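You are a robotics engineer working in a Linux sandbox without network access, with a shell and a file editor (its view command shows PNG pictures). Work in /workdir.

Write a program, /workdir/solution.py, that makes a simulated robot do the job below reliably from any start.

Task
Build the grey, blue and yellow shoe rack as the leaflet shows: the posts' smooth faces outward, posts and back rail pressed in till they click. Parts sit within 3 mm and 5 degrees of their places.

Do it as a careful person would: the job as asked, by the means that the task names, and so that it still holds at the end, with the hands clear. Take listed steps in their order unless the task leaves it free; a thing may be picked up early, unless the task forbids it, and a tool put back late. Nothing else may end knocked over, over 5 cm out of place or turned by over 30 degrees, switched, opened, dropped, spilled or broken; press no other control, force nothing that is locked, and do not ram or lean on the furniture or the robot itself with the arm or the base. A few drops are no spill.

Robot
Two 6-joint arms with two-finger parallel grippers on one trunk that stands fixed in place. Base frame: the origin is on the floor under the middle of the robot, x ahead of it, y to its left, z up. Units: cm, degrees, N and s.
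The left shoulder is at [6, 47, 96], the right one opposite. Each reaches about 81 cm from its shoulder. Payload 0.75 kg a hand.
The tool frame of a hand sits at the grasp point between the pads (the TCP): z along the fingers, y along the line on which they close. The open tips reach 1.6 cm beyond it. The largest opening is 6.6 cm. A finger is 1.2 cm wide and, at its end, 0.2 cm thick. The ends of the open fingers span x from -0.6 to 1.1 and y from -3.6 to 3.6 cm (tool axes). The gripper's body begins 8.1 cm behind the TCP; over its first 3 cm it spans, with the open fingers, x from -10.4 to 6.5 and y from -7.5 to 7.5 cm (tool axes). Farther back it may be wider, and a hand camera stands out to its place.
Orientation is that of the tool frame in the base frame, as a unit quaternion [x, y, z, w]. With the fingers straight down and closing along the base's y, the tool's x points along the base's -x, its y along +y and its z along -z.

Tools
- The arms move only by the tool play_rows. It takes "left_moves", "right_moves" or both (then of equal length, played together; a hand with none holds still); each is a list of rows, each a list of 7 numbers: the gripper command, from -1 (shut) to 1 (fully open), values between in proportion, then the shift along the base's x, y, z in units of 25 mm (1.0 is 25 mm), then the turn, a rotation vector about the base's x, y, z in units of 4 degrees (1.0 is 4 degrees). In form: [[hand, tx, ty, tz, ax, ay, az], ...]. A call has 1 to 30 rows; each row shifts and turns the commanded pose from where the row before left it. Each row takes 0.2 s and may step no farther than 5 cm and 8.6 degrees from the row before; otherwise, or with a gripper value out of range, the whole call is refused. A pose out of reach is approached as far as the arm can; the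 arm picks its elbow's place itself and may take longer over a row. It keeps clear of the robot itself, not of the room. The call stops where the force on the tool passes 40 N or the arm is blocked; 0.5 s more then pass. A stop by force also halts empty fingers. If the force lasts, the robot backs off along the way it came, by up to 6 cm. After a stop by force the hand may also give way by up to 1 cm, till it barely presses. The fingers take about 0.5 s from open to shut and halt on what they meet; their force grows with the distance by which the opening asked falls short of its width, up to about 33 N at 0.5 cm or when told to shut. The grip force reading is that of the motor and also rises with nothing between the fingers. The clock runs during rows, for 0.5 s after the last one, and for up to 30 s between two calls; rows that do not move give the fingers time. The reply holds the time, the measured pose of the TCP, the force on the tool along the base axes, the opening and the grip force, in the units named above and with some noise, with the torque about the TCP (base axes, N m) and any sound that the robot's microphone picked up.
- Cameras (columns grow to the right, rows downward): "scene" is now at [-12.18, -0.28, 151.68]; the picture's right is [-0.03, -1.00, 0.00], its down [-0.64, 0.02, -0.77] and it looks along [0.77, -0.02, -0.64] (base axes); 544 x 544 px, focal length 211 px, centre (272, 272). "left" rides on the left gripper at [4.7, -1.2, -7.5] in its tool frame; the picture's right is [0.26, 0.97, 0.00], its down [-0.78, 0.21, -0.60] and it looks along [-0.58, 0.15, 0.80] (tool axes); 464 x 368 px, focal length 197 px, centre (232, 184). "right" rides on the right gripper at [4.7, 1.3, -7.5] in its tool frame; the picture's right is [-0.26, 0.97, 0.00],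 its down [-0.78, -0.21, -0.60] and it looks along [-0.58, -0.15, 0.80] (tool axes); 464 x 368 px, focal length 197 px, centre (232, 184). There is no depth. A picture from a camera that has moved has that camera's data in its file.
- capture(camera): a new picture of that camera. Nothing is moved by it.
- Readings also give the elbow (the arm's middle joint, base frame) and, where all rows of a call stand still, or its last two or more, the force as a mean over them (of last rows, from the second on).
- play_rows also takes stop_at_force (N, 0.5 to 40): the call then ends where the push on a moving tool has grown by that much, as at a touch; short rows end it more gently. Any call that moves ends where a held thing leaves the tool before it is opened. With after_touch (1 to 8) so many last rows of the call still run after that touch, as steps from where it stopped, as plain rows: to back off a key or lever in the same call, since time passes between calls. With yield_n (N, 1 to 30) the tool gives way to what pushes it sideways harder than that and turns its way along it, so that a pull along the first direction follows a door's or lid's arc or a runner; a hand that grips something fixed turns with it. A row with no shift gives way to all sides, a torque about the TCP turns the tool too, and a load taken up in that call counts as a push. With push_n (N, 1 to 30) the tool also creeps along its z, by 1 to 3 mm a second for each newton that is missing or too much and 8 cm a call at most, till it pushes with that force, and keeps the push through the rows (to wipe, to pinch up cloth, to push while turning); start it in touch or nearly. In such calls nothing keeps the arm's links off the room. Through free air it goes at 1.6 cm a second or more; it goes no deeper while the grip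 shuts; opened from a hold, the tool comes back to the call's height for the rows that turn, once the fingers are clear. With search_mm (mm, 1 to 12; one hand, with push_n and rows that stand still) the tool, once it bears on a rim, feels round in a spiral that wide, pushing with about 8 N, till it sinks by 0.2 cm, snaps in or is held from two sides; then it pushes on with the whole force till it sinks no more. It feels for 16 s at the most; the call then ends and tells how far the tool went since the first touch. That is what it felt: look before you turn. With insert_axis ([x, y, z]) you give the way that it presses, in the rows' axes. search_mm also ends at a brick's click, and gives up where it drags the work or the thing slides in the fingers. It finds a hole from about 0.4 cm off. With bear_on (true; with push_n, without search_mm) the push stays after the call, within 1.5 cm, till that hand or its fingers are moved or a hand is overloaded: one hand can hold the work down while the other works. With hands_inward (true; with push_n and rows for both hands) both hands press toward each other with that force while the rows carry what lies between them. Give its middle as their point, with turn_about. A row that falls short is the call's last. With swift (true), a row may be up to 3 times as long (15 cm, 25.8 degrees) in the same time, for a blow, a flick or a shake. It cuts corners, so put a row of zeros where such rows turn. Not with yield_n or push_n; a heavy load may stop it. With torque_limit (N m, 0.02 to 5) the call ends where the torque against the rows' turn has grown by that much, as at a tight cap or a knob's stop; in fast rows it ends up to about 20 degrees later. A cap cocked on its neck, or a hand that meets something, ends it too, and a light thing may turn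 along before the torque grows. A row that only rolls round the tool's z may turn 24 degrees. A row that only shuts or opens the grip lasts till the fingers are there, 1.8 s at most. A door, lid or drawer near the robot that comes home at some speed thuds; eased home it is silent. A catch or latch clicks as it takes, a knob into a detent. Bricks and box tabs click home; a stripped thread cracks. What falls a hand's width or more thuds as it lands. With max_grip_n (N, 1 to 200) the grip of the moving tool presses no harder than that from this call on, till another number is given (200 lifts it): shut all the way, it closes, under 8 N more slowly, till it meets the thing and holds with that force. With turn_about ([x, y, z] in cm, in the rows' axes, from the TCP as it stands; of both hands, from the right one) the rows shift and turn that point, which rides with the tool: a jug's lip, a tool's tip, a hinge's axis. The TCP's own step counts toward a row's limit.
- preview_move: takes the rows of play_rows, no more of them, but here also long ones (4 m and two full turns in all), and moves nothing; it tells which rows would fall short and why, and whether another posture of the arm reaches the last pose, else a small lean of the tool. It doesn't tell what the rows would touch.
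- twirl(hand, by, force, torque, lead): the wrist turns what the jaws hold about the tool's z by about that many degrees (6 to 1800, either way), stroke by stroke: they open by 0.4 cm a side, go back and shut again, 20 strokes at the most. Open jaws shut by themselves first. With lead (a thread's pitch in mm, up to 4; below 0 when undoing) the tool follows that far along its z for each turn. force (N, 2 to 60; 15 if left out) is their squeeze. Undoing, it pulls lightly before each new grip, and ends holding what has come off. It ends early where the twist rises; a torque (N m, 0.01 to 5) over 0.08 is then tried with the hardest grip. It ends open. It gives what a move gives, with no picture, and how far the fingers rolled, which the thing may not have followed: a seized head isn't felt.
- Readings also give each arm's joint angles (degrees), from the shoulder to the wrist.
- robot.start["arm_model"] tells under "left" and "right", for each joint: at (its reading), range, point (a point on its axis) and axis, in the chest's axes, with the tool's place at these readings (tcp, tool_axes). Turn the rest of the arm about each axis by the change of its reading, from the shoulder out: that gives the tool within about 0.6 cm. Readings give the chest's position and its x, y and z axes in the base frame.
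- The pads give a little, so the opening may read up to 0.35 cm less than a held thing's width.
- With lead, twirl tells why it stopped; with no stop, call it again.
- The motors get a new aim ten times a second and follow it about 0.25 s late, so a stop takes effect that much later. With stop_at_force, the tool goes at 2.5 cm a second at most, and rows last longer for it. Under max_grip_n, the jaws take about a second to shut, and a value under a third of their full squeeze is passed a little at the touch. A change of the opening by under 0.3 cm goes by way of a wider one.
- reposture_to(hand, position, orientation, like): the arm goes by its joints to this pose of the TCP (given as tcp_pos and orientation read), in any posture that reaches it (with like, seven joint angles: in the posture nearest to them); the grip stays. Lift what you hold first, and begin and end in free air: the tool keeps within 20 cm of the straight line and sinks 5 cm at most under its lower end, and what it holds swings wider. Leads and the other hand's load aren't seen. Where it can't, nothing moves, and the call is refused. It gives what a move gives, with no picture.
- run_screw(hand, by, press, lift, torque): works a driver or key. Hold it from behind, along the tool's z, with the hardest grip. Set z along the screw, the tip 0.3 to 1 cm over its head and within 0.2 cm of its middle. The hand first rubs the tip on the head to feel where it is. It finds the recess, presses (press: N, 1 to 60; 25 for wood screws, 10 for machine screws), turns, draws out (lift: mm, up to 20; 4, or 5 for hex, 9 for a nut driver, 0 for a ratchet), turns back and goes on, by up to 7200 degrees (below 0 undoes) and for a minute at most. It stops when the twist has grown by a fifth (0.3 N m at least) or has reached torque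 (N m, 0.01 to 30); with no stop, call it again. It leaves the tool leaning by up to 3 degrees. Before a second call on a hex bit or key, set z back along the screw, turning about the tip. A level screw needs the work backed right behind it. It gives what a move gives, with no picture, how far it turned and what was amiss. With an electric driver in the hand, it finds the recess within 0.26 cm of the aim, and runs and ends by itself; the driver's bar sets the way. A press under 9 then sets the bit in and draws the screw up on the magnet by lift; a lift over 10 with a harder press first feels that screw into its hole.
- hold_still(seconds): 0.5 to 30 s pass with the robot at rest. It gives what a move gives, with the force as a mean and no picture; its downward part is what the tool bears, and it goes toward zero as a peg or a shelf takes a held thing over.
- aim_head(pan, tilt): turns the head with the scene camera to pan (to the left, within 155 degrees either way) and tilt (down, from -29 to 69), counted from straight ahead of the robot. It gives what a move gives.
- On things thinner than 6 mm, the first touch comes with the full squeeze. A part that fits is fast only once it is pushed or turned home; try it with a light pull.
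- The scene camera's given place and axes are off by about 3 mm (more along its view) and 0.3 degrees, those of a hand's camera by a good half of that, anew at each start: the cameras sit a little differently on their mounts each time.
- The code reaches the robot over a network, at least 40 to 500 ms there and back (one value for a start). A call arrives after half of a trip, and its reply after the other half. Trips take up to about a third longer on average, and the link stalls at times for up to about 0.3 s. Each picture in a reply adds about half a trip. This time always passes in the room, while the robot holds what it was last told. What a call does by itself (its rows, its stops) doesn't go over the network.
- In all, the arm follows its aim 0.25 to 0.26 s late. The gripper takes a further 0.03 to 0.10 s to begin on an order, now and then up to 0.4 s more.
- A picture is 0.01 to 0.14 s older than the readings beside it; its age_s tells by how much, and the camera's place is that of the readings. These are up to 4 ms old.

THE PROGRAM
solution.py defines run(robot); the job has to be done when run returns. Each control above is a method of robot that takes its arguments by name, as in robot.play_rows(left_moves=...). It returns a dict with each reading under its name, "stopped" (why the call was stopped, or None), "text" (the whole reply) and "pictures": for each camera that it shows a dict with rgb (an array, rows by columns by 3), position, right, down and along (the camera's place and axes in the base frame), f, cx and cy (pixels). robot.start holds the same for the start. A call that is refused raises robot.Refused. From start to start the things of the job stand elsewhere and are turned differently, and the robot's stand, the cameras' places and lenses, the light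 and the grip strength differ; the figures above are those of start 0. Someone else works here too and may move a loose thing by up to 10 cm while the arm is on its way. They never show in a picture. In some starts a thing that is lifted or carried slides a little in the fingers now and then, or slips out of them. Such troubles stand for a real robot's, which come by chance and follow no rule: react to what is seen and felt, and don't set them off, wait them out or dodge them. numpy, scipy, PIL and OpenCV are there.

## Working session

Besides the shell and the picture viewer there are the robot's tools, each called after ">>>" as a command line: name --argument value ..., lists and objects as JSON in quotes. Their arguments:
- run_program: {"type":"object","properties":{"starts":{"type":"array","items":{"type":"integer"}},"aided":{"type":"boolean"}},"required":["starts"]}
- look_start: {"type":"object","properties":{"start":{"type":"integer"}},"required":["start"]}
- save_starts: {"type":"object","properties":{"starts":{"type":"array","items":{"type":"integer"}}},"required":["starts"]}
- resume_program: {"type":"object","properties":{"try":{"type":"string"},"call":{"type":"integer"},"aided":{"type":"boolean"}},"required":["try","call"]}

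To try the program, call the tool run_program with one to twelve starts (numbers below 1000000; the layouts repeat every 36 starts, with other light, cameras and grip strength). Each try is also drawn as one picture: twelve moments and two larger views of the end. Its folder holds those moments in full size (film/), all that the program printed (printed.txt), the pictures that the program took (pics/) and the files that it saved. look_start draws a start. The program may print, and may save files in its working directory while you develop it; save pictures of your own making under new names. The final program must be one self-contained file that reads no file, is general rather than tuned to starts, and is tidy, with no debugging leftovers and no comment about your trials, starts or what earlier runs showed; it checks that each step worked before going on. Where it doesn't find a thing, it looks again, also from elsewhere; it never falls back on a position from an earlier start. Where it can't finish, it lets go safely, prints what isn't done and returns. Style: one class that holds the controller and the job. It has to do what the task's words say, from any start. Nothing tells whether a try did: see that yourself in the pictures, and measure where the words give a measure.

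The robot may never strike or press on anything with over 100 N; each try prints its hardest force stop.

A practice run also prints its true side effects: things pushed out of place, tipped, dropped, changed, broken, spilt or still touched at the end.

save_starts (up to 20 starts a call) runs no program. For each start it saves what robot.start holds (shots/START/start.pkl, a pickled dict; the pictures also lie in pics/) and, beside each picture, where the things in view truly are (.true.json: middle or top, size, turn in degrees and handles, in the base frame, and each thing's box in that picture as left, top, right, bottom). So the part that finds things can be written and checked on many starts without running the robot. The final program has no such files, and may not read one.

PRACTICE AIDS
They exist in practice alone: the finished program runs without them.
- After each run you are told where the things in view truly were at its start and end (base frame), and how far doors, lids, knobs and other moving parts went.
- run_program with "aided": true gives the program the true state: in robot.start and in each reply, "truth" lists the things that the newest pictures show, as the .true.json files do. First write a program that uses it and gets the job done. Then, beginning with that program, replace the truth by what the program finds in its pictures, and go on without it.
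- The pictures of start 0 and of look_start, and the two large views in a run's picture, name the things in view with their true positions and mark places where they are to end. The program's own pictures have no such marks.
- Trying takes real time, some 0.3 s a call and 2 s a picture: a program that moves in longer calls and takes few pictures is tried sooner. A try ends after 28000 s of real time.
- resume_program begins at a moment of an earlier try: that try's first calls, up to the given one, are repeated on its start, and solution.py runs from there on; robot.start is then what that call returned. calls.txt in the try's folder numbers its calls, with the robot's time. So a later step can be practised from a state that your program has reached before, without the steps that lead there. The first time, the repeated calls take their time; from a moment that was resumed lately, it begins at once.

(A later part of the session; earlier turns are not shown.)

```bash
cd /workdir; cat src/e_core.py src/f_plan.py
```

```text
# ---------------------------------------------------------------- the job

FRICTION = np.array([0.3, 0.62, 0.37, 0.15, 0.15, 0.25])
PLAY = np.array([0.08, 0.09, 0.12, 0.14, 0.14, 0.14])
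ARM_SPREAD = np.r_[0.7, 0.6, 0.8, 1.7, 1.5, 1.7, PLAY]


def lever(T, middle, pivot):
    """Maps a twist in the axes of T about a point in it to one in the base axes about the pivot."""
    R = T[:3, :3]
    return np.block([[R, np.radians(np.cross(R.T, pivot - apply(T, middle))).T], [np.zeros((3, 3)), R]])


def spread(shift, turn):
    return np.diag(np.r_[np.ones(3) * shift, np.ones(3) * turn] ** 2)


MISFIT = {'side post': spread(0.02, 0.15), 'corner post': spread(0.02, 0.15), 'shelf': spread(0.02, 0.08),
          'rail': spread(0.03, 0.15), 'board': spread(0.1, 0.2)}


class Trouble(Exception):
    """A step did not work out."""


class ShoeRackJob:
    """Controller and job. One Kalman filter holds the arms' hidden errors, the cameras' mounts and the parts' poses."""

    def __init__(self, robot):
        self.robot, self.rng = robot, np.random.default_rng(0)
        self.cov, self.nodes, self.things, self.arms, self.eyes = np.zeros((0, 0)), [], {}, {}, {}
        for hand in SIDES:
            self.arms[hand] = self.add_node(hand, None, None, np.diag(ARM_SPREAD ** 2), terms=np.zeros(len(ARM_SPREAD)),
                                            side=np.zeros(6), q=None, grip=1.0, held=None)
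        self.take_in(robot.start)
        for name, picture in robot.start['pictures'].items():
            arm = self.arms.get(name)
            mount = inv(arm.read) @ camera_pose(picture) if arm else camera_pose(picture)
            self.eyes[name] = self.add_node(name + ' eye', arm, mount, spread(0.17, 0.2) if arm else spread(0.3, 0.3),
                                            mount=mount, grey=None, picture=picture, lens=lens_of(picture))

    # ------------------------------------------------------------ what is where

    def add_node(self, name, parent, T, cov, middle=np.zeros(3), **more):
        node = Rec(name=name, parent=parent, T=T, middle=middle, slot=slice(len(self.cov), len(self.cov) + len(cov)), **more)
        self.cov = block_diag(self.cov, cov) if self.nodes else cov
        self.nodes.append(node)
        return node

    def add_thing(self, name, kind, colour, T, cov, parent=None):
        model = KINDS[kind]
        self.things[name] = self.add_node(name, parent, T, cov, model.shape.middle, kind=kind, colour=colour, shape=model.shape,
                                          solid=model.solid, known=True)
        return self.things[name]

    def pose(self, node):
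        return node.T if node.parent is None else self.pose(node.parent) @ node.T

    def centre(self, node):
        return apply(self.pose(node), node.middle)

    def slope(self, node, pivot):
        """How a node shifts and turns about the pivot as the filter's state changes."""
        H = np.zeros((6, len(self.cov)))
        while node:
            if node.name in self.arms:
                arm = links(node.name, node.q)
                H[:, node.slot] = np.tile(np.vstack([np.radians(np.cross(arm.axes, pivot - arm.places)).T, arm.axes.T]), 2)
            else:
                H[:, node.slot] = lever(self.pose(node), node.middle, pivot)
            node = node.parent
        return H

    def doubt(self, node, against, pivot):
        """Covariance of one node's pose against another's."""
        H = self.slope(node, pivot) - self.slope(against, pivot)
        return H @ self.cov @ H.T

    def nudge(self, change):
        for node in self.nodes:
            step = change[node.slot]
            if node.name in self.arms:
                node.terms = node.terms + step
                self.set_reading(node, node.read)
            else:
                node.T = node.T @ moved(np.eye(4), step[:3], step[3:], node.middle)

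    def attach(self, node, parent):
        """Let a thing ride with another from now on, or with none."""
        T, pivot = self.pose(node), self.centre(node)
        F = np.eye(len(self.cov))
        F[node.slot] = np.linalg.solve(lever(T, node.middle, pivot), self.slope(node, pivot) - self.slope(parent, pivot))
        self.cov = F @ self.cov @ F.T
        node.parent, node.T = parent, inv(self.pose(parent)) @ T if parent else T

    def put(self, node, parent, T, cov):
        """Forget where a thing was: it is now at T against the parent."""
        self.cov[node.slot], self.cov[:, node.slot] = 0, 0
        self.cov[node.slot, node.slot] = cov
        node.parent, node.T = parent, T

    def loosen(self, node, cov, axes=None):
        """Allow that a thing has moved; cov is in its own axes or the given ones."""
        turn = np.eye(6) if axes is None else np.kron(np.eye(2), self.pose(node)[:3, :3].T @ axes)
        self.cov[node.slot, node.slot] += turn @ cov @ turn.T

    def set_reading(self, arm, read):
        """Take a new tool pose as read. Its joints are off by fixed zero errors and by play that changes as they move."""
        q = joints_for(arm.name, read) + arm.terms[:6] + arm.terms[6:]
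        if arm.q is not None:
            keep, play = np.ones(len(self.cov)), np.arange(arm.slot.stop - 6, arm.slot.stop)
            keep[play] = np.exp(-np.abs(joints_for(arm.name, read) - joints_for(arm.name, arm.read)) / 10)
            self.cov *= np.outer(keep, keep)
            self.cov[play, play] += (1 - keep[play] ** 2) * PLAY ** 2
            arm.terms = arm.terms * keep[arm.slot]
        arm.read, arm.q, arm.T = read, q, links(arm.name, q).T

    def take_in(self, reply):
        self.reply = reply
        for hand, arm in self.arms.items():
            self.set_reading(arm, frame(reply[hand + '_tcp_pos'], Rotation.from_quat(reply[hand + '_orientation']).as_matrix()))
            arm.width, arm.force = reply[hand + '_width'], np.array(reply[hand + '_ft_force'])

    def arm_solid(self, hand, grow=0.0):
        arm = self.arms[hand]
        return joined([carried(arm.T, hand_solid(hand, arm.width), grow), limb_solid(hand, arm.q)])

    def solids(self, skip=()):
        """Everything known that can be in the way, by name."""
        found = {name: carried(self.pose(thing), thing.solid) for name, thing in self.things.items() if thing.known}
        found.update({hand: self.arm_solid(hand) for hand in SIDES})
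        return {name: solid for name, solid in found.items() if name not in skip}

    def obstacles(self, skip=()):
        fixed = [boxes([(25, 120, -110, 110, 0, TABLE), (-40, 22, -62, 62, 0, 84), (-40, -4, -18, 18, 84, 165)])]
        if 'board' in self.things:
            fixed.append(boxes([(21, 45, 5, 58, 0, 33), (-25, 25, 46, 90, 0, 9)], self.pose(self.things['board'])))
        return joined(fixed + list(self.solids(skip).values()))

    # ------------------------------------------------------------ looking

    def snap(self, camera):
        """A new picture, with the camera's best known pose and what may stand in front of things."""
        eye, arm = self.eyes[camera], self.arms.get(camera)
        eye.picture = self.robot.capture(camera=camera)['pictures'][camera]
        if arm:
            self.set_reading(arm, camera_pose(eye.picture) @ inv(eye.mount))
        view = make_view(eye.picture, eye.grey)
        view.eye, view.T = eye, self.pose(eye)
        if arm:
            view.free = clear_of_fingers(view, eye.T, arm.width)
        self.cast_screens(view)
        return view

    def cast_screens(self, view):
        view.T, view.screens = self.pose(view.eye), self.solids(SIDES)
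        view.screens.update({hand: self.arm_solid(hand, 0.15) for hand, arm in self.arms.items() if arm is not view.eye.parent})

    def sight(self, view, things, enough=0.55):
        """Fit things to the newest picture and let the filter learn from those that are found. Gives their sights."""
        self.cast_screens(view)
        sights, sought = ([Rec(view=view, body=thing, T=self.pose(thing), expected=self.pose(thing), pivot=self.centre(thing))
                           for thing in things] for _ in range(2))
        cov = self.sight_cov(sights)
        refine(sights, cov)
        if search(sought, cov, self.rng):
            refine(sought, cov)
            sights = max(sights, sought, key=lambda trial: sum(s.support * np.sqrt(s.count) for s in trial) * (1.04 if trial is sights else 1))
        found = [s for s in sights if s.count >= 15 and s.support >= enough]
        if found and any(s.count and s.support < enough for s in sights):
            refine(found, self.sight_cov(found), (2, 1.5))
        if found:
            self.learn(found)
        return sights

    def sight_slope(self, sights):
        return np.vstack([self.slope(s.body, s.pivot) - self.slope(s.view.eye, s.pivot) for s in sights])

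    def sight_cov(self, sights):
        H = self.sight_slope(sights)
        return H @ self.cov @ H.T + block_diag(*[MISFIT[s.body.kind] for s in sights])

    def learn(self, sights):
        view, total = sights[0].view, np.zeros(len(self.cov))
        info, pull = block_diag(*[s.info for s in sights]), np.concatenate([s.pull for s in sights])
        for _ in range(3):
            back = view.T @ inv(self.pose(view.eye))
            miss = np.concatenate([twist_to(back @ self.pose(s.body), s.T, s.pivot) for s in sights])
            H = self.sight_slope(sights)
            gain = self.cov @ H.T @ np.linalg.inv(np.eye(len(info)) + info @ self.sight_cov(sights))
            change = gain @ (info @ (miss + H @ total) + pull) - total
            total += change
            self.nudge(change)
        self.cov -= gain @ info @ H @ self.cov
        self.cov = (self.cov + self.cov.T) / 2

    # ------------------------------------------------------------ moving

    def riders(self, hand):
        """Spheres that ride with the tool: the hand and what it holds."""
        arm = self.arms[hand]
        spheres = [hand_spheres(hand, round(arm.width, 1))]
        if arm.held:
            spheres.append(beads(carried(arm.held.T, arm.held.solid), 1.2 if arm.held.kind == 'shelf' else 0.55))
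        return np.vstack(spheres)

    def play(self, hand, rows, **options):
        for first in range(0, len(rows), 30):
            self.take_in(self.robot.play_rows(**{hand + '_moves': np.asarray(rows[first:first + 30], float).tolist()}, **options))
            if self.reply['stopped']:
                break
        return self.reply['stopped']

    def follow(self, hand, path, **options):
        """Go through the postures, leading each joint by its friction. Gives why the arm stopped early, if it did."""
        arm = self.arms[hand]
        start, side, aims = arm.q, arm.side, [arm.q + FRICTION * arm.side]
        for before, q in zip([start, *path], path):
            side = np.clip(side + np.sign(q - before) * ramp(np.abs(q - before), 0.02, 0.1) * 2, -1, 1)
            aims.append(q + FRICTION * side)
        poses, rows = links(hand, np.array(aims) - arm.terms[:6] - arm.terms[6:]).T, []
        for A, B in zip(poses, poses[1:]):
            shift, turn = gap(A, B)
            count = int(max(norm(shift) / 4.9, norm(turn) / 8.5)) + 1
            rows += [np.r_[arm.grip, shift / 2.5 / count, turn / 4 / count]] * count
        arm.side = side
        return self.play(hand, rows + [np.r_[arm.grip, np.zeros(6)]] * 2, **options)

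    def paced(self, hand, postures, step):
        """Postures along a fine path, a row apart, starting and ending gently."""
        poses = links(hand, postures).T
        turns = np.degrees(Rotation.from_matrix(poses[1:, :3, :3] @ np.swapaxes(poses[:-1, :3, :3], 1, 2)).magnitude())
        cost = np.max([norm(np.diff(poses[:, :3, 3], axis=0)), turns / 2, np.abs(np.diff(postures, axis=0)).max(1) / 3], 0)
        gone = np.r_[0, np.cumsum(cost + 1e-9)]
        count = int(np.ceil(gone[-1] / step)) + (2 if gone[-1] > 2.5 else 0)
        speed = np.minimum(np.minimum(np.arange(count) + 1, count - np.arange(count)) / 3, 1)
        return np.column_stack([np.interp(gone[-1] * np.cumsum(speed) / speed.sum(), gone, column) for column in postures.T])

    def travel(self, hand, T, skip=()):
        """Go to a pose by a clear way."""
        arm, goal = self.arms[hand], joints_for(hand, T)
        solid, spheres = self.obstacles([hand, arm.held and arm.held.name, *skip]), self.riders(hand)
        stops = route(arm.q, goal, lambda q: room_for(hand, q, spheres, solid, 2.6), self.rng) if slack(goal) > -6 else None
        if stops is None:
            raise Trouble(f'no way for the {hand} arm')
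        fine = np.vstack([arm.q] + [strides(a, b, 1.5)[1:] for a, b in zip(stops, stops[1:])])
        if self.follow(hand, self.paced(hand, fine, 4.0)):
            raise Trouble(f'the {hand} arm was stopped: {self.reply["stopped"]}')

    def slide(self, hand, T, step=1.5, **options):
        """Go to a pose in a straight line."""
        start = self.arms[hand].T
        shift, turn = gap(start, T)
        count = int(max(norm(shift), norm(turn) / 2) / step) + 1
        return self.follow(hand, [joints_for(hand, moved(start, shift * k, turn * k)) for k in np.linspace(0, 1, count + 1)[1:]], **options)

    def settle(self, hand, T, within=0.12, tries=3, point=np.zeros(3)):
        """Close in on a pose till a point of the tool is within so many cm of its place."""
        for _ in range(tries):
            now = self.arms[hand].T
            if norm(apply(now, point) - apply(T, point)) < within and norm(gap(now, T)[1]) < 5 * within:
                break
            self.slide(hand, T)

    def set_grip(self, hand, width, **options):
        arm = self.arms[hand]
        arm.grip = float(np.clip(width / 3.3 - 1, -1, 1))
        self.play(hand, [np.r_[arm.grip, np.zeros(6)]] * 2, **options)

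    # ------------------------------------------------------------ choosing grips and places

    def grip_costs(self, hand, thing, poses):
        """What each grip costs for a part that rests at the first pose and is held at the others; inf where it won't do."""
        grips = grips_of(thing.kind)
        tools = np.array(poses) @ grips.T[:, None]
        q = joints_for(hand, np.concatenate([tools, backed(tools[:, :1], BACK)], 1))
        loose, cost = slack(q).min(1), np.full(len(tools), np.inf)
        solid = self.obstacles([thing.name, *SIDES])
        for width in np.unique(grips.width[loose > 2]):
            some = np.flatnonzero((loose > 2) & (grips.width == width))
            spheres = hand_spheres(hand, width + OPENING)
            # The fingertips may come close to things; the rest of the hand needs more room.
            spheres = spheres + np.outer(0.25 * ramp(-spheres[:, 2], -1, 1) + 0.55 * ramp(-spheres[:, 2], 2, 8), (0, 0, 0, 1))
            room = room_for(hand, q[some].reshape(-1, 6), spheres, solid, 1.5).reshape(len(some), -1).min(1)
            cost[some] = np.where(room > 0.05, 0.8 * (1 - ramp(room, 0, 1.2)) + 1.2 * (1 - ramp(loose[some], 2, 14)), np.inf)
        return cost

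    def meeting(self, thing, tools, widths):
        """A pose in the air at which both hands can hold a part, by the given tool poses against it."""
        count, board = 1500, self.pose(self.things['board'])[:3, 3]
        ways = {hand: tool[:3, 2] for hand, tool in tools.items()}
        across = unit(ways['right'] - ways['left'])
        onward = unit(np.cross(across, np.cross(ways['right'] + ways['left'] + 1e-3, across)))
        turns = spin(1, self.rng.uniform(-180, 180, count) * (1 if ways['left'] @ ways['right'] < -0.6 else 0.35) + 40)
        turns = Rotation.from_rotvec(self.rng.normal(size=(count, 3)) * 18, degrees=True).as_matrix() @ turns
        places = self.rng.uniform((board[0] - 10, -12, 86), (board[0] + 12, 12, 124), (count, 3))
        poses = frame(places, turns @ np.array([onward, across, np.cross(onward, across)])) @ frame(-thing.middle)
        q = {hand: joints_for(hand, np.stack([poses @ tool, backed(poses @ tool, BACK)], 1)) for hand, tool in tools.items()}
        loose = np.minimum(slack(q['left']), slack(q['right'])).min(1)
        score = np.minimum(loose, 22) - 0.25 * places[:, 2] - 0.3 * np.abs(places[:, 0] - board[0])
        if thing.kind == 'shelf':
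            score -= 25 * (1 - np.abs(poses[:, 2, 2]))
        best = np.flatnonzero(loose > 6)
        best = best[np.argsort(-score[best])[:200]]
        solid, part = self.obstacles([thing.name, *SIDES]), beads(thing.solid, 1.2)
        for some in (best[:30], best[30:]):
            if len(some):
                room = [room_for(hand, q[hand][some, k], hand_spheres(hand, widths[hand] + OPENING), solid) for hand in SIDES for k in (0, 1)]
                clear = np.min([*room, clearance(apply(poses[some], part[:, :3]), part[:, 3], solid)], 0) > 3
                if clear.any():
                    return poses[some[clear.argmax()]]
        return None

    def plan_grips(self, thing, goals, pressing=True):
        """The cheapest chain of (hand, grip, pose of the part when it is taken) that brings a part to its goal poses."""
        grips, hands = grips_of(thing.kind), list(SIDES)
        n = len(grips.width)
        cost = np.zeros((2 * n + 2, 2 * n + 2))
        source, sink = 2 * n, 2 * n + 1
        passing = np.where(grips.apart > 0.6, 3 + grips.hold + 1.5 * (1 - ramp(grips.apart, 0.6, 2)), 0)
        cost[:n, n:source], cost[n:source, :n] = passing, passing
        for k, hand in enumerate(hands):
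            if thing.parent is self.arms[hand]:
                cost[source, k * n + thing.grip] = 1
            elif thing.parent not in self.arms.values():
                cost[source, k * n:k * n + n] = 1 + grips.hold + self.grip_costs(hand, thing, [self.pose(thing), frame(3 * EZ) @ self.pose(thing)])
            cost[k * n:k * n + n, sink] = 1 + grips.press * pressing + self.grip_costs(hand, thing, goals)
        cost[~np.isfinite(cost)] = 0
        meetings = {}
        for _ in range(40):
            lengths, before = dijkstra(cost, indices=source, return_predecessors=True)
            if not np.isfinite(lengths[sink]):
                break
            chain = [before[sink]]
            while before[chain[0]] != source:
                chain.insert(0, before[chain[0]])
            for a, b in zip(chain, chain[1:]):
                if (a, b) not in meetings:
                    tools = {hands[k // n]: grips.T[k % n] for k in (a, b)}
                    if a == chain[0] and thing.parent is self.arms[hands[a // n]]:
                        tools[hands[a // n]] = inv(thing.T)
                    meetings[a, b] = self.meeting(thing, tools, {hands[k // n]: grips.width[k % n] for k in (a, b)})
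                if meetings[a, b] is None:
                    cost[a, b] = cost[b, a] = 0
                    break
            else:
                poses = [self.pose(thing)] + [meetings[pair] for pair in zip(chain, chain[1:])]
                return Rec(cost=lengths[sink], steps=[(hands[k // n], k % n, T) for k, T in zip(chain, poses)])
        raise Trouble(f'no grip takes the {thing.name} to its place')

    def viewpoint(self, hand, points, skip, near=15.0, far=30.0, avoid=None, keep_off=()):
        """A clear tool pose from which the hand's camera sees the points well."""
        count, arm, at = 4000, self.arms[hand], points.mean(0)
        if not arm.held and arm.grip < 1:
            self.set_grip(hand, 6.6)
        way = unit(self.rng.normal(size=(count, 3)) * (1, 1, 0.7) + unit(at - shoulder(hand)) * (1, 1, 0) - (0, 0, 0.6))
        down = unit(np.cross(way, np.cross(self.rng.normal(size=(count, 3)) - 0.7 * EZ, way)))
        R = np.stack([down, np.cross(way, down), way], -1) @ spin(1, self.rng.uniform(6, 30, count))
        distance = near + (far - near) * self.rng.uniform(size=count) ** 1.5
        eyes = at - way * distance[:, None]
        tools = frame(eyes - R @ self.eyes[hand].T[:3, 3], R)
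        q = joints_for(hand, tools)
        score = -distance / near - norm(q - arm.q) / 400 - 2 * np.maximum(np.abs(way[:, 2] + 0.55) - 0.15, 0)
        if avoid is not None:
            score -= 3 * (way @ avoid) ** 2
        best, eye = np.flatnonzero(slack(q) > 5), self.eyes[hand]
        uv = pixels(eye.lens, apply(inv(tools[best] @ eye.T), points))
        score[best] += 3 * np.mean(lookup(clear_of_fingers(eye.lens, eye.T, arm.width), uv) * inside(eye.lens, uv, 12), -1)
        best = best[np.argsort(-score[best])]
        solid = joined([self.obstacles([hand, arm.held and arm.held.name]), *keep_off])
        screens, choice = joined(self.solids([hand, *skip]).values()), None
        for first in range(0, len(best), 60):
            if choice and choice[0] > score[best[first]] - 0.3:
                break
            some = best[first:first + 60]
            for k in some[room_for(hand, q[some], self.riders(hand), solid) > 2.8][:20]:
                merit = score[k] - 3 * shadowed(eyes[k], points, screens).mean()
                if choice is None or merit > choice[0]:
                    choice = merit, tools[k]
        if choice is None:
            raise Trouble(f'no viewpoint for the {hand} camera')
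        return choice[1]
```

```bash
cd /workdir; cat src/g_hands.py src/h_fit.py
```

```text
    # ------------------------------------------------------------ taking and passing

    def landmarks(self, view, but):
        """The few resting things that fix the camera's pose best."""
        ranked = []
        for thing in self.things.values():
            if thing.known and thing not in but and thing.parent not in self.arms.values() and thing.kind != 'board':
                points = apply(self.pose(thing), thing.shape.V[::max(len(thing.shape.V) // 25, 1)])
                size = {'shelf': 4, 'rail': 1.5}.get(thing.kind, 1) / norm(self.centre(thing) - view.T[:3, 3])
                ranked.append((size * in_sight(view, points, [thing.name]).mean(), thing))
        return [thing for merit, thing in sorted(ranked, key=lambda pair: -pair[0])[:3] if merit > 0.005]

    def look(self, camera, *things):
        """Take a picture and find the things in it, one after the other. Gives their sights."""
        view = self.snap(camera)
        marks = self.landmarks(view, things)
        if marks:
            self.sight(view, marks)
        return [self.sight(view, [thing])[0] for thing in things]

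    def park(self, hand):
        home = frame((26, -40 * SIDES[hand], 116), np.diag([-1.0, 1, -1]))
        if norm(gap(self.arms[hand].T, home)[0]) > 3:
            self.travel(hand, home)

    def take(self, hand, thing, grip):
        """Close a hand on a part that lies, stands or is held by the other hand."""
        arm, grips, giver = self.arms[hand], grips_of(thing.kind), self.arms[other(hand)]
        tool, width = grips.T[grip], grips.width[grip]
        self.set_grip(hand, width + OPENING)
        self.travel(hand, backed(self.pose(thing) @ tool, BACK))
        self.look(hand, thing)
        self.slide(hand, backed(self.pose(thing) @ tool, BACK))
        self.slide(hand, self.pose(thing) @ tool, stop_at_force=15)
        self.settle(hand, self.pose(thing) @ tool)
        self.set_grip(hand, 0)
        if not width - 0.6 < arm.width < width + 0.6:
            print('odd width', arm.width, width)
        held = inv(arm.T) @ self.pose(thing)
        if giver.held is thing:
            self.let_go(giver.name)
        # The pads centre the part and lay it flat between them; along them it stays as it was.
        shift, turn = gap(np.eye(4), held @ tool)
        self.put(thing, arm, frame(shift * (1, 0, 1), rot(turn * (0, 1, 0))) @ inv(tool), np.zeros((6, 6)))
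        self.unsettle(thing, 1.0)
        arm.held, thing.grip = thing, grip

    def unsettle(self, thing, amount):
        """Allow that a held part has slid and swung about the point where it is gripped."""
        arm = thing.parent
        turn = np.linalg.solve(lever(self.pose(thing), thing.middle, arm.T[:3, 3]), lever(arm.T, np.zeros(3), arm.T[:3, 3]))
        self.loosen(thing, amount ** 2 * turn @ spread((0.12, 0.05, 0.12), (1.5, 3.0, 2.0)) @ turn.T)

    def let_go(self, hand):
        arm = self.arms[hand]
        self.set_grip(hand, arm.width + OPENING)
        arm.held = None
        self.slide(hand, backed(arm.T, BACK))

    def bring(self, thing, T):
        """Carry a held part to a pose."""
        self.travel(thing.parent.name, T @ inv(thing.T))

    def fetch(self, thing, goals):
        """Get a part into the hand, and the grip, that can put it in its place."""
        while True:
            steps = self.plan_grips(thing, goals).steps
            if thing.parent not in self.arms.values():
                hand, grip, _ = steps[0]
                self.park(other(hand))
                self.take(hand, thing, grip)
                self.slide(hand, moved(self.arms[hand].T, (6.5 if thing.kind == 'shelf' else 3.5) * EZ), 1.0)
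            elif len(steps) > 1:
                hand, grip, T = steps[1]
                self.park(hand)
                self.bring(thing, T)
                self.take(hand, thing, grip)
            else:
                return thing.parent.name

    # ------------------------------------------------------------ fitting parts

    def watch(self, hand, points, things, keep_off=()):
        """Look at things from a new side of the points."""
        before = unit(points.mean(0) - self.pose(self.eyes[hand])[:3, 3])
        self.travel(hand, self.viewpoint(hand, points, [thing.name for thing in things], 17, 30, before, keep_off))
        return self.look(hand, *things)

    def shaken(self, amount):
        """Allow that the rack has slid on the board."""
        self.loosen(self.things['grey shelf'], amount ** 2 * spread((1, 1, 0), (0, 0, 3)))

    def push(self, hand, T, force, step):
        """Go toward a pose while pressing down. Tells whether a click was heard."""
        self.slide(hand, T, step, push_n=force, insert_axis=[0, 0, -1])
        return 'snap' in (self.reply.get('heard') or '')

    def draw_in(self, part, place, entry):
        """Draw a leaning part over the shelf till a peg drops in, then right it and press. Tells whether it clicked."""
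        arm, way, hole = part.parent, place[:3, :3] @ entry.way, apply(place, entry.tip + PEG * EZ)
        tip = lambda: apply(self.pose(part), entry.tip)
        landing = min(tip()[2], hole[2] + 0.1)
        for _ in range(5):
            rest = (hole + 0.8 * way - tip()) * (1, 1, 0)
            if self.push(arm.name, moved(arm.T, rest * min(1, 0.5 / norm(rest))), 3, 0.1):
                return True
            self.log('  stroke', place[:3, :3].T @ (tip() - hole))
            if tip()[2] < landing - 0.3 or rest @ way < 0.35:
                break
        if tip()[2] > landing - 0.15:
            return False
        for force in (3, 8):
            pivot = np.r_[tip()[:2], hole[2]]
            if self.push(arm.name, moved(arm.T, 0.05 * way, gap(self.pose(part), place)[1], pivot), force, 0.35):
                return True
            if self.push(arm.name, arm.T, force + 2, 1):
                return True
            self.log('  upright', place[:3, :3].T @ (tip() - hole))
            if not hole[2] - PEG - 0.3 < tip()[2] < hole[2] - 0.5:
                break
        return False

    def press_in(self, part, base, site):
        """Land a held part, leaning, just short of its holes and draw it in; try again till it clicks."""
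        arm = part.parent
        hand, eye = arm.name, other(arm.name)
        place = lambda: self.pose(base) @ site
        entry = min(KINDS[part.kind].entries, key=lambda e: self.grip_costs(hand, part, [place(), place() @ leant(e, 0)])[part.grip])
        aim = lambda height: frame(-bias) @ place() @ leant(entry, height) @ inv(part.T)
        bias, points = np.zeros(3), apply(place(), KINDS[part.kind].telling)
        final = place() @ inv(part.T)
        keep_off = [carried(final, hand_solid(hand, arm.width)), limb_solid(hand, joints_for(hand, final))]
        self.park(eye)
        self.travel(hand, aim(2.0))
        self.watch(eye, points, [base, part], keep_off)
        for attempt in range(15):
            self.slide(hand, aim(0.9))
            if attempt % 3 == 0:
                self.watch(eye, points, [base, part], keep_off)
            else:
                self.look(eye, base, part)
            self.settle(hand, aim(0.4), 0.15, 2, apply(part.T, entry.tip))
            self.slide(hand, aim(-0.15), 0.2)
            miss = (apply(self.pose(part), entry.tip) - apply(place() @ leant(entry, 0), entry.tip)) * (1, 1, 0)
            self.log('landed', attempt, place()[:3, :3].T @ miss)
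            bias = bias + 0.5 * miss
            if norm(miss) < 0.35:
                if self.draw_in(part, place(), entry):
                    return
                self.shaken(0.4)
                self.slide(hand, moved(arm.T, (place()[2, 3] + 0.9 - apply(self.pose(part), entry.tip)[2]) * EZ), 0.5)
                self.unsettle(part, 0.7)
                self.look(eye, base, part)
        raise Trouble(f'the {part.name} does not go in')

    def mount(self, part, base, site):
        goal = self.pose(base) @ site
        hand = self.fetch(part, [goal, goal @ leant(KINDS[part.kind].entries[0], 0.5)])
        self.press_in(part, base, site)
        self.put(part, base, site, spread(0.02, 0.1))
        self.let_go(hand)
        self.shaken(0.5)
        self.look(other(hand), base, part)
```

```bash
cd /workdir; cat dev/tail.py dev/x6.py dev/x7.py dev/plan.py dev/fake.py; cat dev/nt.sh
```

```text
# ================================================================ development aids
import pickle, time, os, traceback
np.set_printoptions(precision=2, suppress=True, linewidth=170)
cv2.setNumThreads(1)
DOWN = np.diag([-1., 1, -1])


class Recorder:
    def __init__(s, robot):
        s.robot, s.start, s.calls, s.Refused = robot, robot.start, [], robot.Refused
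        s.truth = {}; s.note(robot.start)
    def note(s, r):
        if r.get('truth'): s.truth = r['truth']
    def __getattr__(s, name):
        def call(**k):
            r = getattr(s.robot, name)(**k); s.note(r)
            s.calls.append((name, k, {a: ({c: {x: y for x, y in p.items() if x != 'rgb'} for c, p in b.items()} if a == 'pictures' else b) for a, b in r.items()}))
            return r
        return call


def extra(reply):
    return ' | '.join(l for l in reply['text'].split('\n') if not l.startswith(('left_', 'right_', 'chest', 'head pan', 'time_s', 'left joints', 'right joints')))


def draw(v, items, sc=1, gam=0.8):
    im = (255 * (v.rgb[:, :, ::-1] / 255.) ** gam).astype(np.uint8)
    im[v.free < 0.5] //= 2
    im = cv2.resize(im, None, fx=sc, fy=sc, interpolation=cv2.INTER_CUBIC)
    for body, T, col in items:
        s = outline(v, body, T, 3 / sc); X, uv, n, _ = placed(v, T, s, np.zeros(3))
        p = np.round((uv[s.kind != 1] + 0.5) * sc - 0.5).astype(int); im[p[:, 1], p[:, 0]] = col
    return im


class Dev(ShoeRackJob):
    pics = True
    def __init__(s, robot):
        s.seen = []; s.t0 = time.process_time(); s.view_items = None
        s.states = {}; s.n0 = 0
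        if s.resume:
            s.robot, s.rng = Recorder(robot), np.random.default_rng(1); s.n0 = s.resume[1]
            s.load(pickle.load(open('/workdir/runs/%s/log.pkl' % s.resume[0], 'rb'))['states'][s.resume[1]]); s.reply = robot.start
        else: super().__init__(Recorder(robot))
    resume = None
    def state(s):
        keep = {k: v for k, v in vars(s).items() if k not in ('robot', 'rng', 'seen', 't0', 'view_items', 'states', 'n0', 'reply')}
        heavy = [(n, {k: vars(n).pop(k) for k in ('shape', 'solid', 'picture') if k in vars(n)}) for n in s.nodes]
        out = pickle.dumps(keep)
        for n, h in heavy: vars(n).update(h)
        return out
    def load(s, state):
        vars(s).update(pickle.loads(state))
        for t in s.things.values(): t.shape, t.solid = KINDS[t.kind].shape, KINDS[t.kind].solid
    def mark(s, *a):
        s.states[s.n()] = s.state(); s.log('MARK', *a)
    def n(s): return len(s.robot.calls) + s.n0
    def sight(s, view, things, *a, **k):
        out = super().sight(view, things, *a, **k)
        arm = view.eye.parent
        s.seen.append(dict(n=s.n(), cam=view.eye.name.split()[0], T=view.T, post=s.pose(view.eye), mount=view.eye.mount, grey=view.eye.grey,
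                           arms={h: (a.q, a.side, a.width, a.held and a.held.name) for h, a in s.arms.items()},
                           sights=[dict(name=x.body.name, T=x.T, expected=x.expected, pivot=x.pivot, info=x.info, pull=x.pull, support=x.support, count=x.count, holes=x.holes) for x in out]))
        if s.pics:
            items = [(x.body, x.T, (0, 0, 255) if x.support >= .55 else (255, 0, 255)) for x in out]
            s.view_items = items + (s.view_items[1] if s.view_items and s.view_items[0] is view else []); im = draw(view, s.view_items); s.view_items = (view, s.view_items)
            os.makedirs('dbg', exist_ok=True); cv2.imwrite('dbg/%03d.jpg' % s.n(), im, [cv2.IMWRITE_JPEG_QUALITY, 92])
        return out
    def log(s, *a):
        with open('notes.txt', 'a') as f: print('[%d]' % s.n(), *a, file=f)
    def look(s, camera, *things):
        s.states[-s.n() - 1] = (camera, [t.name for t in things], s.state())
        out = super().look(camera, *things)
        s.log('look', camera, *['%s n%d s%.2f d%s' % (x.body.name, x.count, x.support, twist_to(x.expected, x.T, x.pivot).round(1).tolist()) for x in out])
        return out
    def play(s, hand, rows, **o):
        r = super().play(hand, rows, **o)
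        if extra(s.reply) or r: s.log('play', hand, o, r, extra(s.reply))
        return r
    def take(s, hand, thing, grip):
        g = grips_of(thing.kind); s.log('take', hand, thing.name, g.T[grip][:3, 3], g.T[grip][:3, 2], g.width[grip])
        super().take(hand, thing, grip); s.log('  width', s.arms[hand].width)
    def snap(s, camera):
        v = super().snap(camera)
        if s.pics: os.makedirs('dbg', exist_ok=True); cv2.imwrite('dbg/%03d.png' % s.n(), v.eye.picture['rgb'][:, :, ::-1])
        if not getattr(v.eye, 'taught', False): v.eye.taught = s.learn_grey(v)
        return v
    def calibrate(s):
        c = s.centre(s.things['grey shelf'])
        for h in SIDES:
            for k in range(3):
                s.travel(h, s.viewpoint(h, np.array([c + (0, -8 * SIDES[h], 2)]), [], 25, 35, avoid=s.arms[h].T[:3, 2] * .8)); v = s.snap(h)
                s.sight(v, [t for t in s.things.values() if t.kind != 'board'])
            s.park(h)
    def dump(s):
        pickle.dump(dict(calls=s.robot.calls, seen=s.seen, states=s.states, n0=s.n0, things={n: s.pose(t) for n, t in s.things.items()}), open('log.pkl', 'wb'))
        print('cpu %.0f s, %d calls, time %.0f' % (time.process_time() - s.t0, s.n(), s.reply['time_s']))
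    def true_things(s):
        """the things as the aid gives them (standing or flat ones only)"""
        tr = s.robot.truth
        g = [t for t in tr if t['name'] == 'grey rack shelf'][0]
        bl, ye = [[t for t in tr if t['name'] == c + ' rack shelf'][0] for c in ('blue', 'yellow')]
        d = np.array(bl['centre']) - ye['centre']; yaw = np.degrees(np.arctan2(-d[0], d[1]))
        W = upright(*((np.array(bl['centre']) + ye['centre']) / 2)[:2], 74.9, yaw) @ frame((4.05, 0.1, 0))
        s.add_thing('board', 'board', 'wood', W, spread((.3, .3, .05), (.05, .05, .5)))
        s.add_thing('grey shelf', 'shelf', 'grey', upright(*g['centre'][:2], 76.6, g['yaw']), spread((.1, .1, .03), (.1, .1, .5)))
        for c, t in (('blue', bl), ('yellow', ye)):
            s.add_thing(c + ' shelf', 'shelf', c, upright(*t['centre'], yaw) @ frame((0, .85, 0), STANDING), spread(.1, .7))
        for t in tr:
            c, *k = t['name'].split(); k = ' '.join(k)
            if k in ('side post', 'corner post') and t['tilt'] < 4:
                name = t['name'] + (' 2' if t['name'] + ' 1' in s.things else ' 1')
                T = upright(*t['centre'], t['yaw']) @ (frame((.38, 0, -6.49)) if k == 'side post' else upright(1.42, 1.42, -6.49, 45))
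                s.add_thing(name, k, c, T, spread(.1, 1))
            if k == 'back rail' and t['tilt'] < 4:
                s.add_thing('rail', 'rail', 'yellow', upright(*t['centre'], t['yaw']) @ frame((0, 1.85, -1.53)), spread(.1, 1))
    def rough_grey(s):
        for name, eye in s.eyes.items():
            im = eye.picture['rgb'].astype(np.float32); d = im[(im.max(2) < 80) & (im.max(2) > 20)].mean(0) + 3; d = d / d[1]
            eye.grey = (165 * d * (np.exp([-.04, 0, .04]) if name == 'scene' else np.exp([-.12, 0, .14]))).astype(np.float32)
    def learn_grey(s, view):
        g = np.linspace(-8, 8, 15); P = apply(s.pose(s.things['grey shelf']), [(x, y, 0) for x in g for y in g])
        P = P[in_sight(view, P, ['grey shelf'])]
        if len(P) > 40:
            view.eye.grey = np.median(lookup(view.rgb, pixels(view, apply(inv(view.T), P))), 0); paint(view, view.eye.grey); return True
    def begin(s):
        s.rough_grey(); s.true_things()
        for h in SIDES:
            s.slide(h, moved(s.arms[h].T, (0, 0, 5)), 3)
        for h in SIDES:
            s.travel(h, frame((26, -40 * SIDES[h], 114), DOWN))
        r = s.robot.aim_head(pan=0, tilt=50); s.take_in(r)
        e = s.eyes['scene']; e.T = e.mount = camera_pose(s.robot.capture(camera='scene')['pictures']['scene'])
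        for k in list(s.things): s.nodes.remove(s.things.pop(k))
        s.cov = s.cov[:s.nodes[-1].slot.stop, :s.nodes[-1].slot.stop]; s.true_things()
        v = s.snap('scene'); s.learn_grey(v); s.sight(v, list(s.things.values()))
    def tcp_for(s, h, eye, at, up, lean=18):
        """tool pose that puts the camera at eye, with 'at' seen lean degrees off the tool's z"""
        a = unit(np.asarray(at, float) - eye); x = -unit(up - a * (a @ up)); R = np.column_stack([x, np.cross(a, x), a]) @ rot((0, lean, 0))
        return frame(eye - R @ s.eyes[h].mount[:3, 3], R)


def run(robot):
    job = Exp(robot)
    try:
        job.go()
    except Exception:
        job.log(traceback.format_exc()[-1500:]); print(traceback.format_exc().split('\n')[-2])
    job.dump()
class Exp(Dev):
    def go(s):
        s.begin(); s.calibrate()
        T = s.things; shelf = T['grey shelf']
        for name, site in [('grey corner post 1', corner_site(1)), ('grey corner post 2', corner_site(-1)), ('grey side post 1', side_site(1)), ('grey side post 2', side_site(-1))]:
            s.mount(T[name], shelf, site); s.mark(name)
        for h in SIDES: s.park(h)
        s.mark('parked')
        blue = T['blue shelf']; site = frame((0, 0, POST + THICK))
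        goal = s.pose(shelf) @ site
        hand = s.fetch(blue, [goal, frame(4 * EZ) @ goal]); eye = other(hand)
        s.mark('fetched')
        s.park(eye); s.bring(blue, frame(6 * EZ) @ goal)
        pts = apply(goal, [(x, y, z) for x in (-12, 12) for y in (-5, 12) for z in (-3, 4)])
        s.watch(eye, pts, [shelf, blue]); s.watch(eye, pts, [shelf, blue])
        s.mark('hover')
class Exp(Dev):
    resume = ('021_start39', 213)
    def go(s):
        T = s.things; shelf, blue = T['grey shelf'], T['blue shelf']; site = frame((0, 0, POST + THICK))
        hand = blue.parent.name; eye = other(hand); arm = s.arms[hand]
        goal = lambda z, x=0, y=0, yaw=0: s.pose(shelf) @ site @ upright(x, y, z, yaw)
        tabs = np.array([(11.4, 11.9, 0), (-11.4, 11.9, 0), (12.1, -5.5, 0), (-12.1, -5.5, 0)])
        def rel():
            d = inv(goal(0)) @ s.pose(blue); return '%s %.1f %s' % (d[:2, 3].round(1), yaw_of(d), apply(d, tabs)[:, 2].round(1))
        def see(k=.6, d=.15): s.unsettle(blue, k); s.shaken(d); s.look(eye, shelf, blue)
        rng = np.random.default_rng(0)
        for k in range(21):
            off = rng.normal(size=3) * (.15, .15, .4); mode = k % 3
            s.settle(hand, goal(2, *off) @ inv(blue.T), .15, 2, blue.T[:3, 3]); see(.3, 0)
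            s.slide(hand, goal(1.8, *off) @ inv(blue.T)); s.slide(hand, goal(1.2, *off) @ inv(blue.T), .2); a = rel(); p0 = s.pose(shelf)
            t = np.linspace(0, 1, 28)[1:]; r = .55 * np.sin(np.pi * t) ** .5
            if mode == 0: z = 1.2 - 1.3 * t; opt = {}
            elif mode == 1: z = 1.2 + 0 * t; opt = dict(push_n=2, insert_axis=[0, 0, -1])
            else: z = np.maximum(1.2 - 3 * t, .6); opt = {}
            path = [goal(z[i], off[0] + r[i] * np.cos(t[i] * 6 * np.pi), off[1] + r[i] * np.sin(t[i] * 6 * np.pi), off[2]) @ inv(blue.T) for i in range(len(t))]
            s.follow(hand, joints_for(hand, np.array(path)), **opt); see()
            s.log('m%d' % mode, a, '->', rel(), 'rack', gap(p0, s.pose(shelf))[0].round(1)[:2], s.reply.get('heard') or '')
            s.slide(hand, moved(arm.T, (2.2 - (inv(goal(0)) @ s.pose(blue))[2, 3]) * EZ), .5); see()
import sys; exec(open('/workdir/dev/fake.py').read().split("if __name__")[0]); globals().update(G)
import time, itertools
Dev.resume=None; os.makedirs('/tmp/fake',exist_ok=True); os.chdir('/tmp/fake')
def show(j,th,plan):
    g=grips_of(th.kind); return '%.1f '%plan.cost+' > '.join('%s(%.0f,%.0f,%.0f|%s w%.0f)'%(h[0],*g.T[i][:3,3],' '.join('%.1f'%v for v in g.T[i][:3,2]),g.width[i]) for h,i,T in plan.steps)
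def setup(n,dx=-4,dy=0,yaw=90):
    j=Dev(Fake(n)); j.true_things(); W=j.pose(j.things['board']); base=j.things['grey shelf']
    base.T=W@upright(dx,np.clip(-W[1,3],-dy,dy),1.7,yaw)
    for c,x in (('grey',-10.46),('blue',.54)):
        for k,ys,yaw_,z in (('corner post',(-20.9,-29.9),-45,1.7),('side post',(21.45,30.45),-90,1.7)):
            for i,y in enumerate(ys):
                nm=f'{c} {k} {i+1}'; T=W@upright(x,y,z,yaw_)@frame((1.0 if k[0]=='c' else .38,0,0))
                if nm in j.things: j.things[nm].T=T
                else: j.add_thing(nm,k,c,T,spread(.1,1))
    T=W@upright(10.8,-26.3,3,-90)@frame((0,1.85,-1.53))
    if 'rail' in j.things: j.things['rail'].T=T
    else: j.add_thing('rail','rail','yellow',T,spread(.1,1))
    return j
def goals_for(th,T): return [T,T@leant(KINDS[th.kind].entries[0],.5)] if th.kind!='shelf' else [T,frame(3*EZ)@T]
def sim(n,verbose=False,**k):
    j=setup(n,**k); S=j.things['grey shelf'].T; out=[]; W=j.pose(j.things['board'])
    def do(names,sites):
        names=list(names); sites=list(sites)
        while names:
            best=None
            for nm in names:
                for i,T in enumerate(sites):
                    try: p=j.plan_grips(j.things[nm],goals_for(j.things[nm],T))
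                    except Trouble: continue
                    if best is None or p.cost<best[0].cost: best=p,nm,i
            if best is None: out.append('  --'); nm,i=names[0],0; verbose and print(' ',nm,'none')
            else: p,nm,i=best; out.append('%4.1f'%p.cost); verbose and print(' ',nm,(inv(W)@sites[i])[:2,3].round(),show(j,j.things[nm],p))
            j.things[nm].T=sites.pop(i); names.remove(nm)
    for c,nx in (('grey','blue'),('blue','yellow')):
        do([f'{c} corner post {i}' for i in (1,2)],[S@corner_site(s) for s in (1,-1)])
        do([f'{c} side post {i}' for i in (1,2)],[S@side_site(s) for s in (1,-1)])
        S=S@frame((0,0,14.83)); do([nx+' shelf'],[S])
    do(['rail'],[S@frame((0,DEEP,0))])
    print(n,W[:2,3].round(0),k,' '.join(out),flush=True)
if __name__=='__main__':
    t=time.time(); exec(sys.argv[1]); print(time.time()-t)
"""kinematic dry run with stale pictures: catches coding errors before using the simulator"""
import sys,pickle,json,numpy as np,os
G={}; exec(compile(open('/workdir/solution.py').read(),'solution.py','exec'),G)
Rot=G['Rotation']
class Fake:
    class Refused(Exception): pass
    def __init__(s,n):
        s.start=pickle.load(open(f'/workdir/shots/{n}/start.pkl','rb')); s.start['truth']=json.load(open(f'/workdir/shots/{n}/pics/000_scene.true.json'))['things']
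        s.r={k:v for k,v in s.start.items() if k!='pictures'}; s.r['stopped']=None; s.r['text']=''
        s.mount={h:G['inv'](s.T(h))@G['camera_pose'](s.start['pictures'][h]) for h in ('left','right')}
    def T(s,h): return G['frame'](s.r[h+'_tcp_pos'],Rot.from_quat(s.r[h+'_orientation']).as_matrix())
    def play_rows(s,**k):
        for h in ('left','right'):
            for row in k.get(h+'_moves',[]):
                assert np.linalg.norm(row[1:4])<=2 and np.linalg.norm(row[4:])<=2.15,row
                T=G['moved'](s.T(h),2.5*np.array(row[1:4]),4*np.array(row[4:]))
                s.r[h+'_tcp_pos']=T[:3,3]; s.r[h+'_orientation']=Rot.from_matrix(T[:3,:3]).as_quat(); s.r[h+'_width']=max((row[0]+1)*3.3,0.6); s.r['time_s']+=0.2
        return dict(s.r)
    def aim_head(s,**k): return dict(s.r)
    def hold_still(s,**k): return dict(s.r)
    def capture(s,camera):
        p=dict(s.start['pictures'][camera])
        if camera!='scene':
            C=s.T(camera)@s.mount[camera]; p.update(position=C[:3,3],right=C[:3,0],down=C[:3,1],along=C[:3,2])
        return {'pictures':{camera:p},'truth':[]}
if __name__=='__main__':
    os.makedirs('/tmp/fake',exist_ok=True); os.chdir('/tmp/fake')
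    G['run'](Fake(int(sys.argv[1])))
#!/bin/bash
# nt.sh run-prefix [grep -v pattern]
for r in /workdir/runs/$1*; do echo "== $(basename $r)"; grep -v -E "${2:-] look|None $}" $r/notes.txt | sed 's/{.*}//; s/  */ /g' | cut -c1-${W:-140}; done
```

View /workdir/start0/pics/000_scene.png

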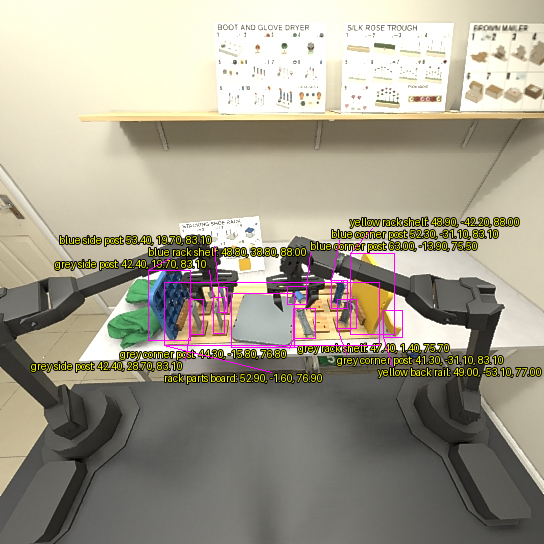

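```bash
cd /workdir; cat dev/surv.py dev/dv.py dev/mont.py; ls runs | tr '\n' ' '; ls runs/013_start0* runs/013_start0*/pics 2>/dev/null| head -40; cat shots/0/pics/000_scene.true.json | head -60
```

```text
import cv2,sys,pickle,numpy as np
ims=[]
for a in sys.argv[1].split(','):
    run,i=a.split(':'); L=pickle.load(open(f'runs/{run}/log.pkl','rb')); l=L[int(i)]; im=l[2]['pictures'][l[1]]['rgb'][:,:,::-1]
    im=np.ascontiguousarray(im[::-1,::-1]) if l[1]!='scene' else cv2.resize(im[110:326,136:408],(464,368),interpolation=cv2.INTER_CUBIC)
    cv2.putText(im,a,(5,20),0,0.6,(0,0,255),2); ims.append(im)
cols=int(sys.argv[2])
while len(ims)%cols: ims.append(np.zeros_like(ims[0]))
cv2.imwrite('/tmp/m2.png',np.vstack([np.hstack(ims[i:i+cols]) for i in range(0,len(ims),cols)]))
"""dv.py run n1,n2,... cols [zoom cx cy]: montage of debug pictures"""
import cv2,sys,numpy as np,glob
ims=[]
for a in sys.argv[2].split(','):
    run,a=a.split(':') if ':' in a else (sys.argv[1],a)
    raw=a.endswith('r'); a=a.rstrip('r')
    f=f'/workdir/runs/{run}/dbg/{int(a):03d}.png' if raw else f'/workdir/runs/{run}/dbg/{int(a):03d}.jpg'
    im=cv2.imread(f)
    if im is None: print('no',f); continue
    if im.shape[0]>400: im=cv2.resize(im[110:326,136:408],(464,368),interpolation=cv2.INTER_CUBIC)
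    else: im=np.ascontiguousarray(im[::-1,::-1])
    if len(sys.argv)>4:
        z=float(sys.argv[4]); c=(float(sys.argv[5]),float(sys.argv[6])) if len(sys.argv)>5 else (232,240)
        im=cv2.resize(cv2.getRectSubPix(im,(int(464/z),int(368/z)),c),(464,368),interpolation=cv2.INTER_CUBIC)
    cv2.putText(im,a,(5,20),0,0.6,(0,255,0),2); ims.append(im)
cols=int(sys.argv[3])
while len(ims)%cols: ims.append(np.zeros_like(ims[0]))
cv2.imwrite('/tmp/m.png',np.vstack([np.hstack(ims[i:i+cols]) for i in range(0,len(ims),cols)]))
import cv2,sys,pickle,numpy as np
run=sys.argv[1]; idx=sys.argv[2]; sc=float(sys.argv[3]) if len(sys.argv)>3 else 1.7; cols=int(sys.argv[4]) if len(sys.argv)>4 else 2
L=pickle.load(open(f'{run}/log.pkl','rb'))
idx=list(range(len(L))) if idx=='all' else [int(i) for i in idx.split(',')]
ims=[]
for i in idx:
    l=L[i]; im=l[2]['pictures'][l[1]]['rgb'][:,:,::-1]
    if l[1]!='scene': im=im[::-1,::-1]
    else: im=cv2.resize(im,(464,464))[48:416]
    im=cv2.resize(np.ascontiguousarray(im),None,fx=sc,fy=sc,interpolation=cv2.INTER_CUBIC)
    cv2.putText(im,f'{i} {l[0]}',(5,20),0,0.6,(0,0,255),2); ims.append(im)
while len(ims)%cols: ims.append(np.zeros_like(ims[0]))
cv2.imwrite(sys.argv[5] if len(sys.argv)>5 else '/tmp/m.png',np.vstack([np.hstack(ims[i:i+cols]) for i in range(0,len(ims),cols)]))
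003_start3 004_start5 005_start5 006_start3 007_start3 008_start3 009_start3 010_start3 010_start5 011_start34 012_start34 013_start0 013_start1 013_start10 013_start11 013_start2 013_start3 013_start34 013_start4 013_start5 013_start7 013_start8 013_start9 014_start3 014_start34 014_start5 015_start3 015_start5 016_start3 017_start3 017_start5 018_start13 018_start20 018_start23 018_start3 018_start30 018_start33 018_start34 018_start5 019_start20 019_start23 019_start3 019_start30 020_start3 020_start39 021_start39 022_start39 runs/013_start0:
calls.pkl
calls.txt
film
film.png
log.pkl
pics
printed.txt
solution.py

runs/013_start0/pics:
000_left.json
000_left.png
000_right.json
000_right.png
000_scene.json
000_scene.png
008_scene.json
008_scene.png
010_right.json
010_right.png
013_right.json
013_right.png
015_right.json
015_right.png
019_left.json
019_left.png
022_left.json
022_left.png
{"time_s": 0.0, "things": [{"name": "grey rack shelf", "centre": [47.4, 1.4, 75.7], "size": [25.2, 26.2, 1.7], "yaw": -99.0, "tilt": 0, "foot_top_z": [74.9, 76.6], "box": [231, 293, 294, 347]}, {"name": "grey corner post", "centre": [44.3, -15.8, 76.8], "size": [4.4, 4.4, 15.9], "yaw": -80.0, "tilt": 90, "foot_top_z": [73.7, 80.0], "box": [293, 308, 315, 338]}, {"name": "grey corner post", "centre": [41.3, -31.1, 83.1], "size": [4.4, 4.4, 15.9], "yaw": -90.0, "tilt": 0, "foot_top_z": [75.1, 91.0], "box": [337, 299, 356, 328]}, {"name": "grey side post", "centre": [42.4, 19.7, 83.1], "size": [0.8, 7.7, 15.9], "yaw": -90.0, "tilt": 0, "foot_top_z": [75.1, 91.0], "box": [213, 297, 224, 333]}, {"name": "grey side post", "centre": [42.4, 28.7, 83.1], "size": [0.8, 7.7, 15.9], "yaw": -90.0, "tilt": 0, "foot_top_z": [75.1, 91.0], "box": [189, 299, 203, 334]}, {"name": "blue rack shelf", "centre":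 [48.8, 38.8, 88.0], "size": [25.2, 26.2, 1.7], "yaw": 0.0, "tilt": 90, "foot_top_z": [74.9, 101.1], "box": [148, 270, 190, 340]}, {"name": "blue corner post", "centre": [63.0, -13.9, 75.5], "size": [4.4, 4.4, 15.9], "yaw": 119.0, "tilt": 87, "foot_top_z": [72.0, 78.9], "box": [287, 286, 306, 304]}, {"name": "blue corner post", "centre": [52.3, -31.1, 83.1], "size": [4.4, 4.4, 15.9], "yaw": -90.0, "tilt": 0, "foot_top_z": [75.1, 91.0], "box": [331, 280, 347, 308]}, {"name": "blue side post", "centre": [53.4, 19.7, 83.1], "size": [0.8, 7.7, 15.9], "yaw": -90.0, "tilt": 0, "foot_top_z": [75.1, 91.0], "box": [218, 287, 227, 312]}, {"name": "blue side post", "centre": [53.4, 28.7, 83.1], "size": [0.8, 7.7, 15.9], "yaw": -90.0, "tilt": 0, "foot_top_z": [75.1, 91.0]}, {"name": "yellow rack shelf", "centre": [48.9, -42.2, 88.0], "size": [25.2, 26.2, 1.7], "yaw": 0.0, "tilt": 90, "foot_top_z": [74.9, 101.1], "box": [350, 253, 394, 334]}, {"name": "yellow back rail", "centre": [49.0, -53.1, 77.0], "size": [25.0, 3.7, 6.0], "yaw": -6.0, "tilt": 0, "foot_top_z": [74.0, 79.9], "box": [383, 310, 402, 337]}, {"name": "rack parts board", "centre": [52.9, -1.6, 76.9], "size": [88.0, 34.0, 5.9], "yaw": -90.0, "tilt": 0, "foot_top_z": [74.0, 79.9], "box": [164, 282, 379, 345]}]}
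```

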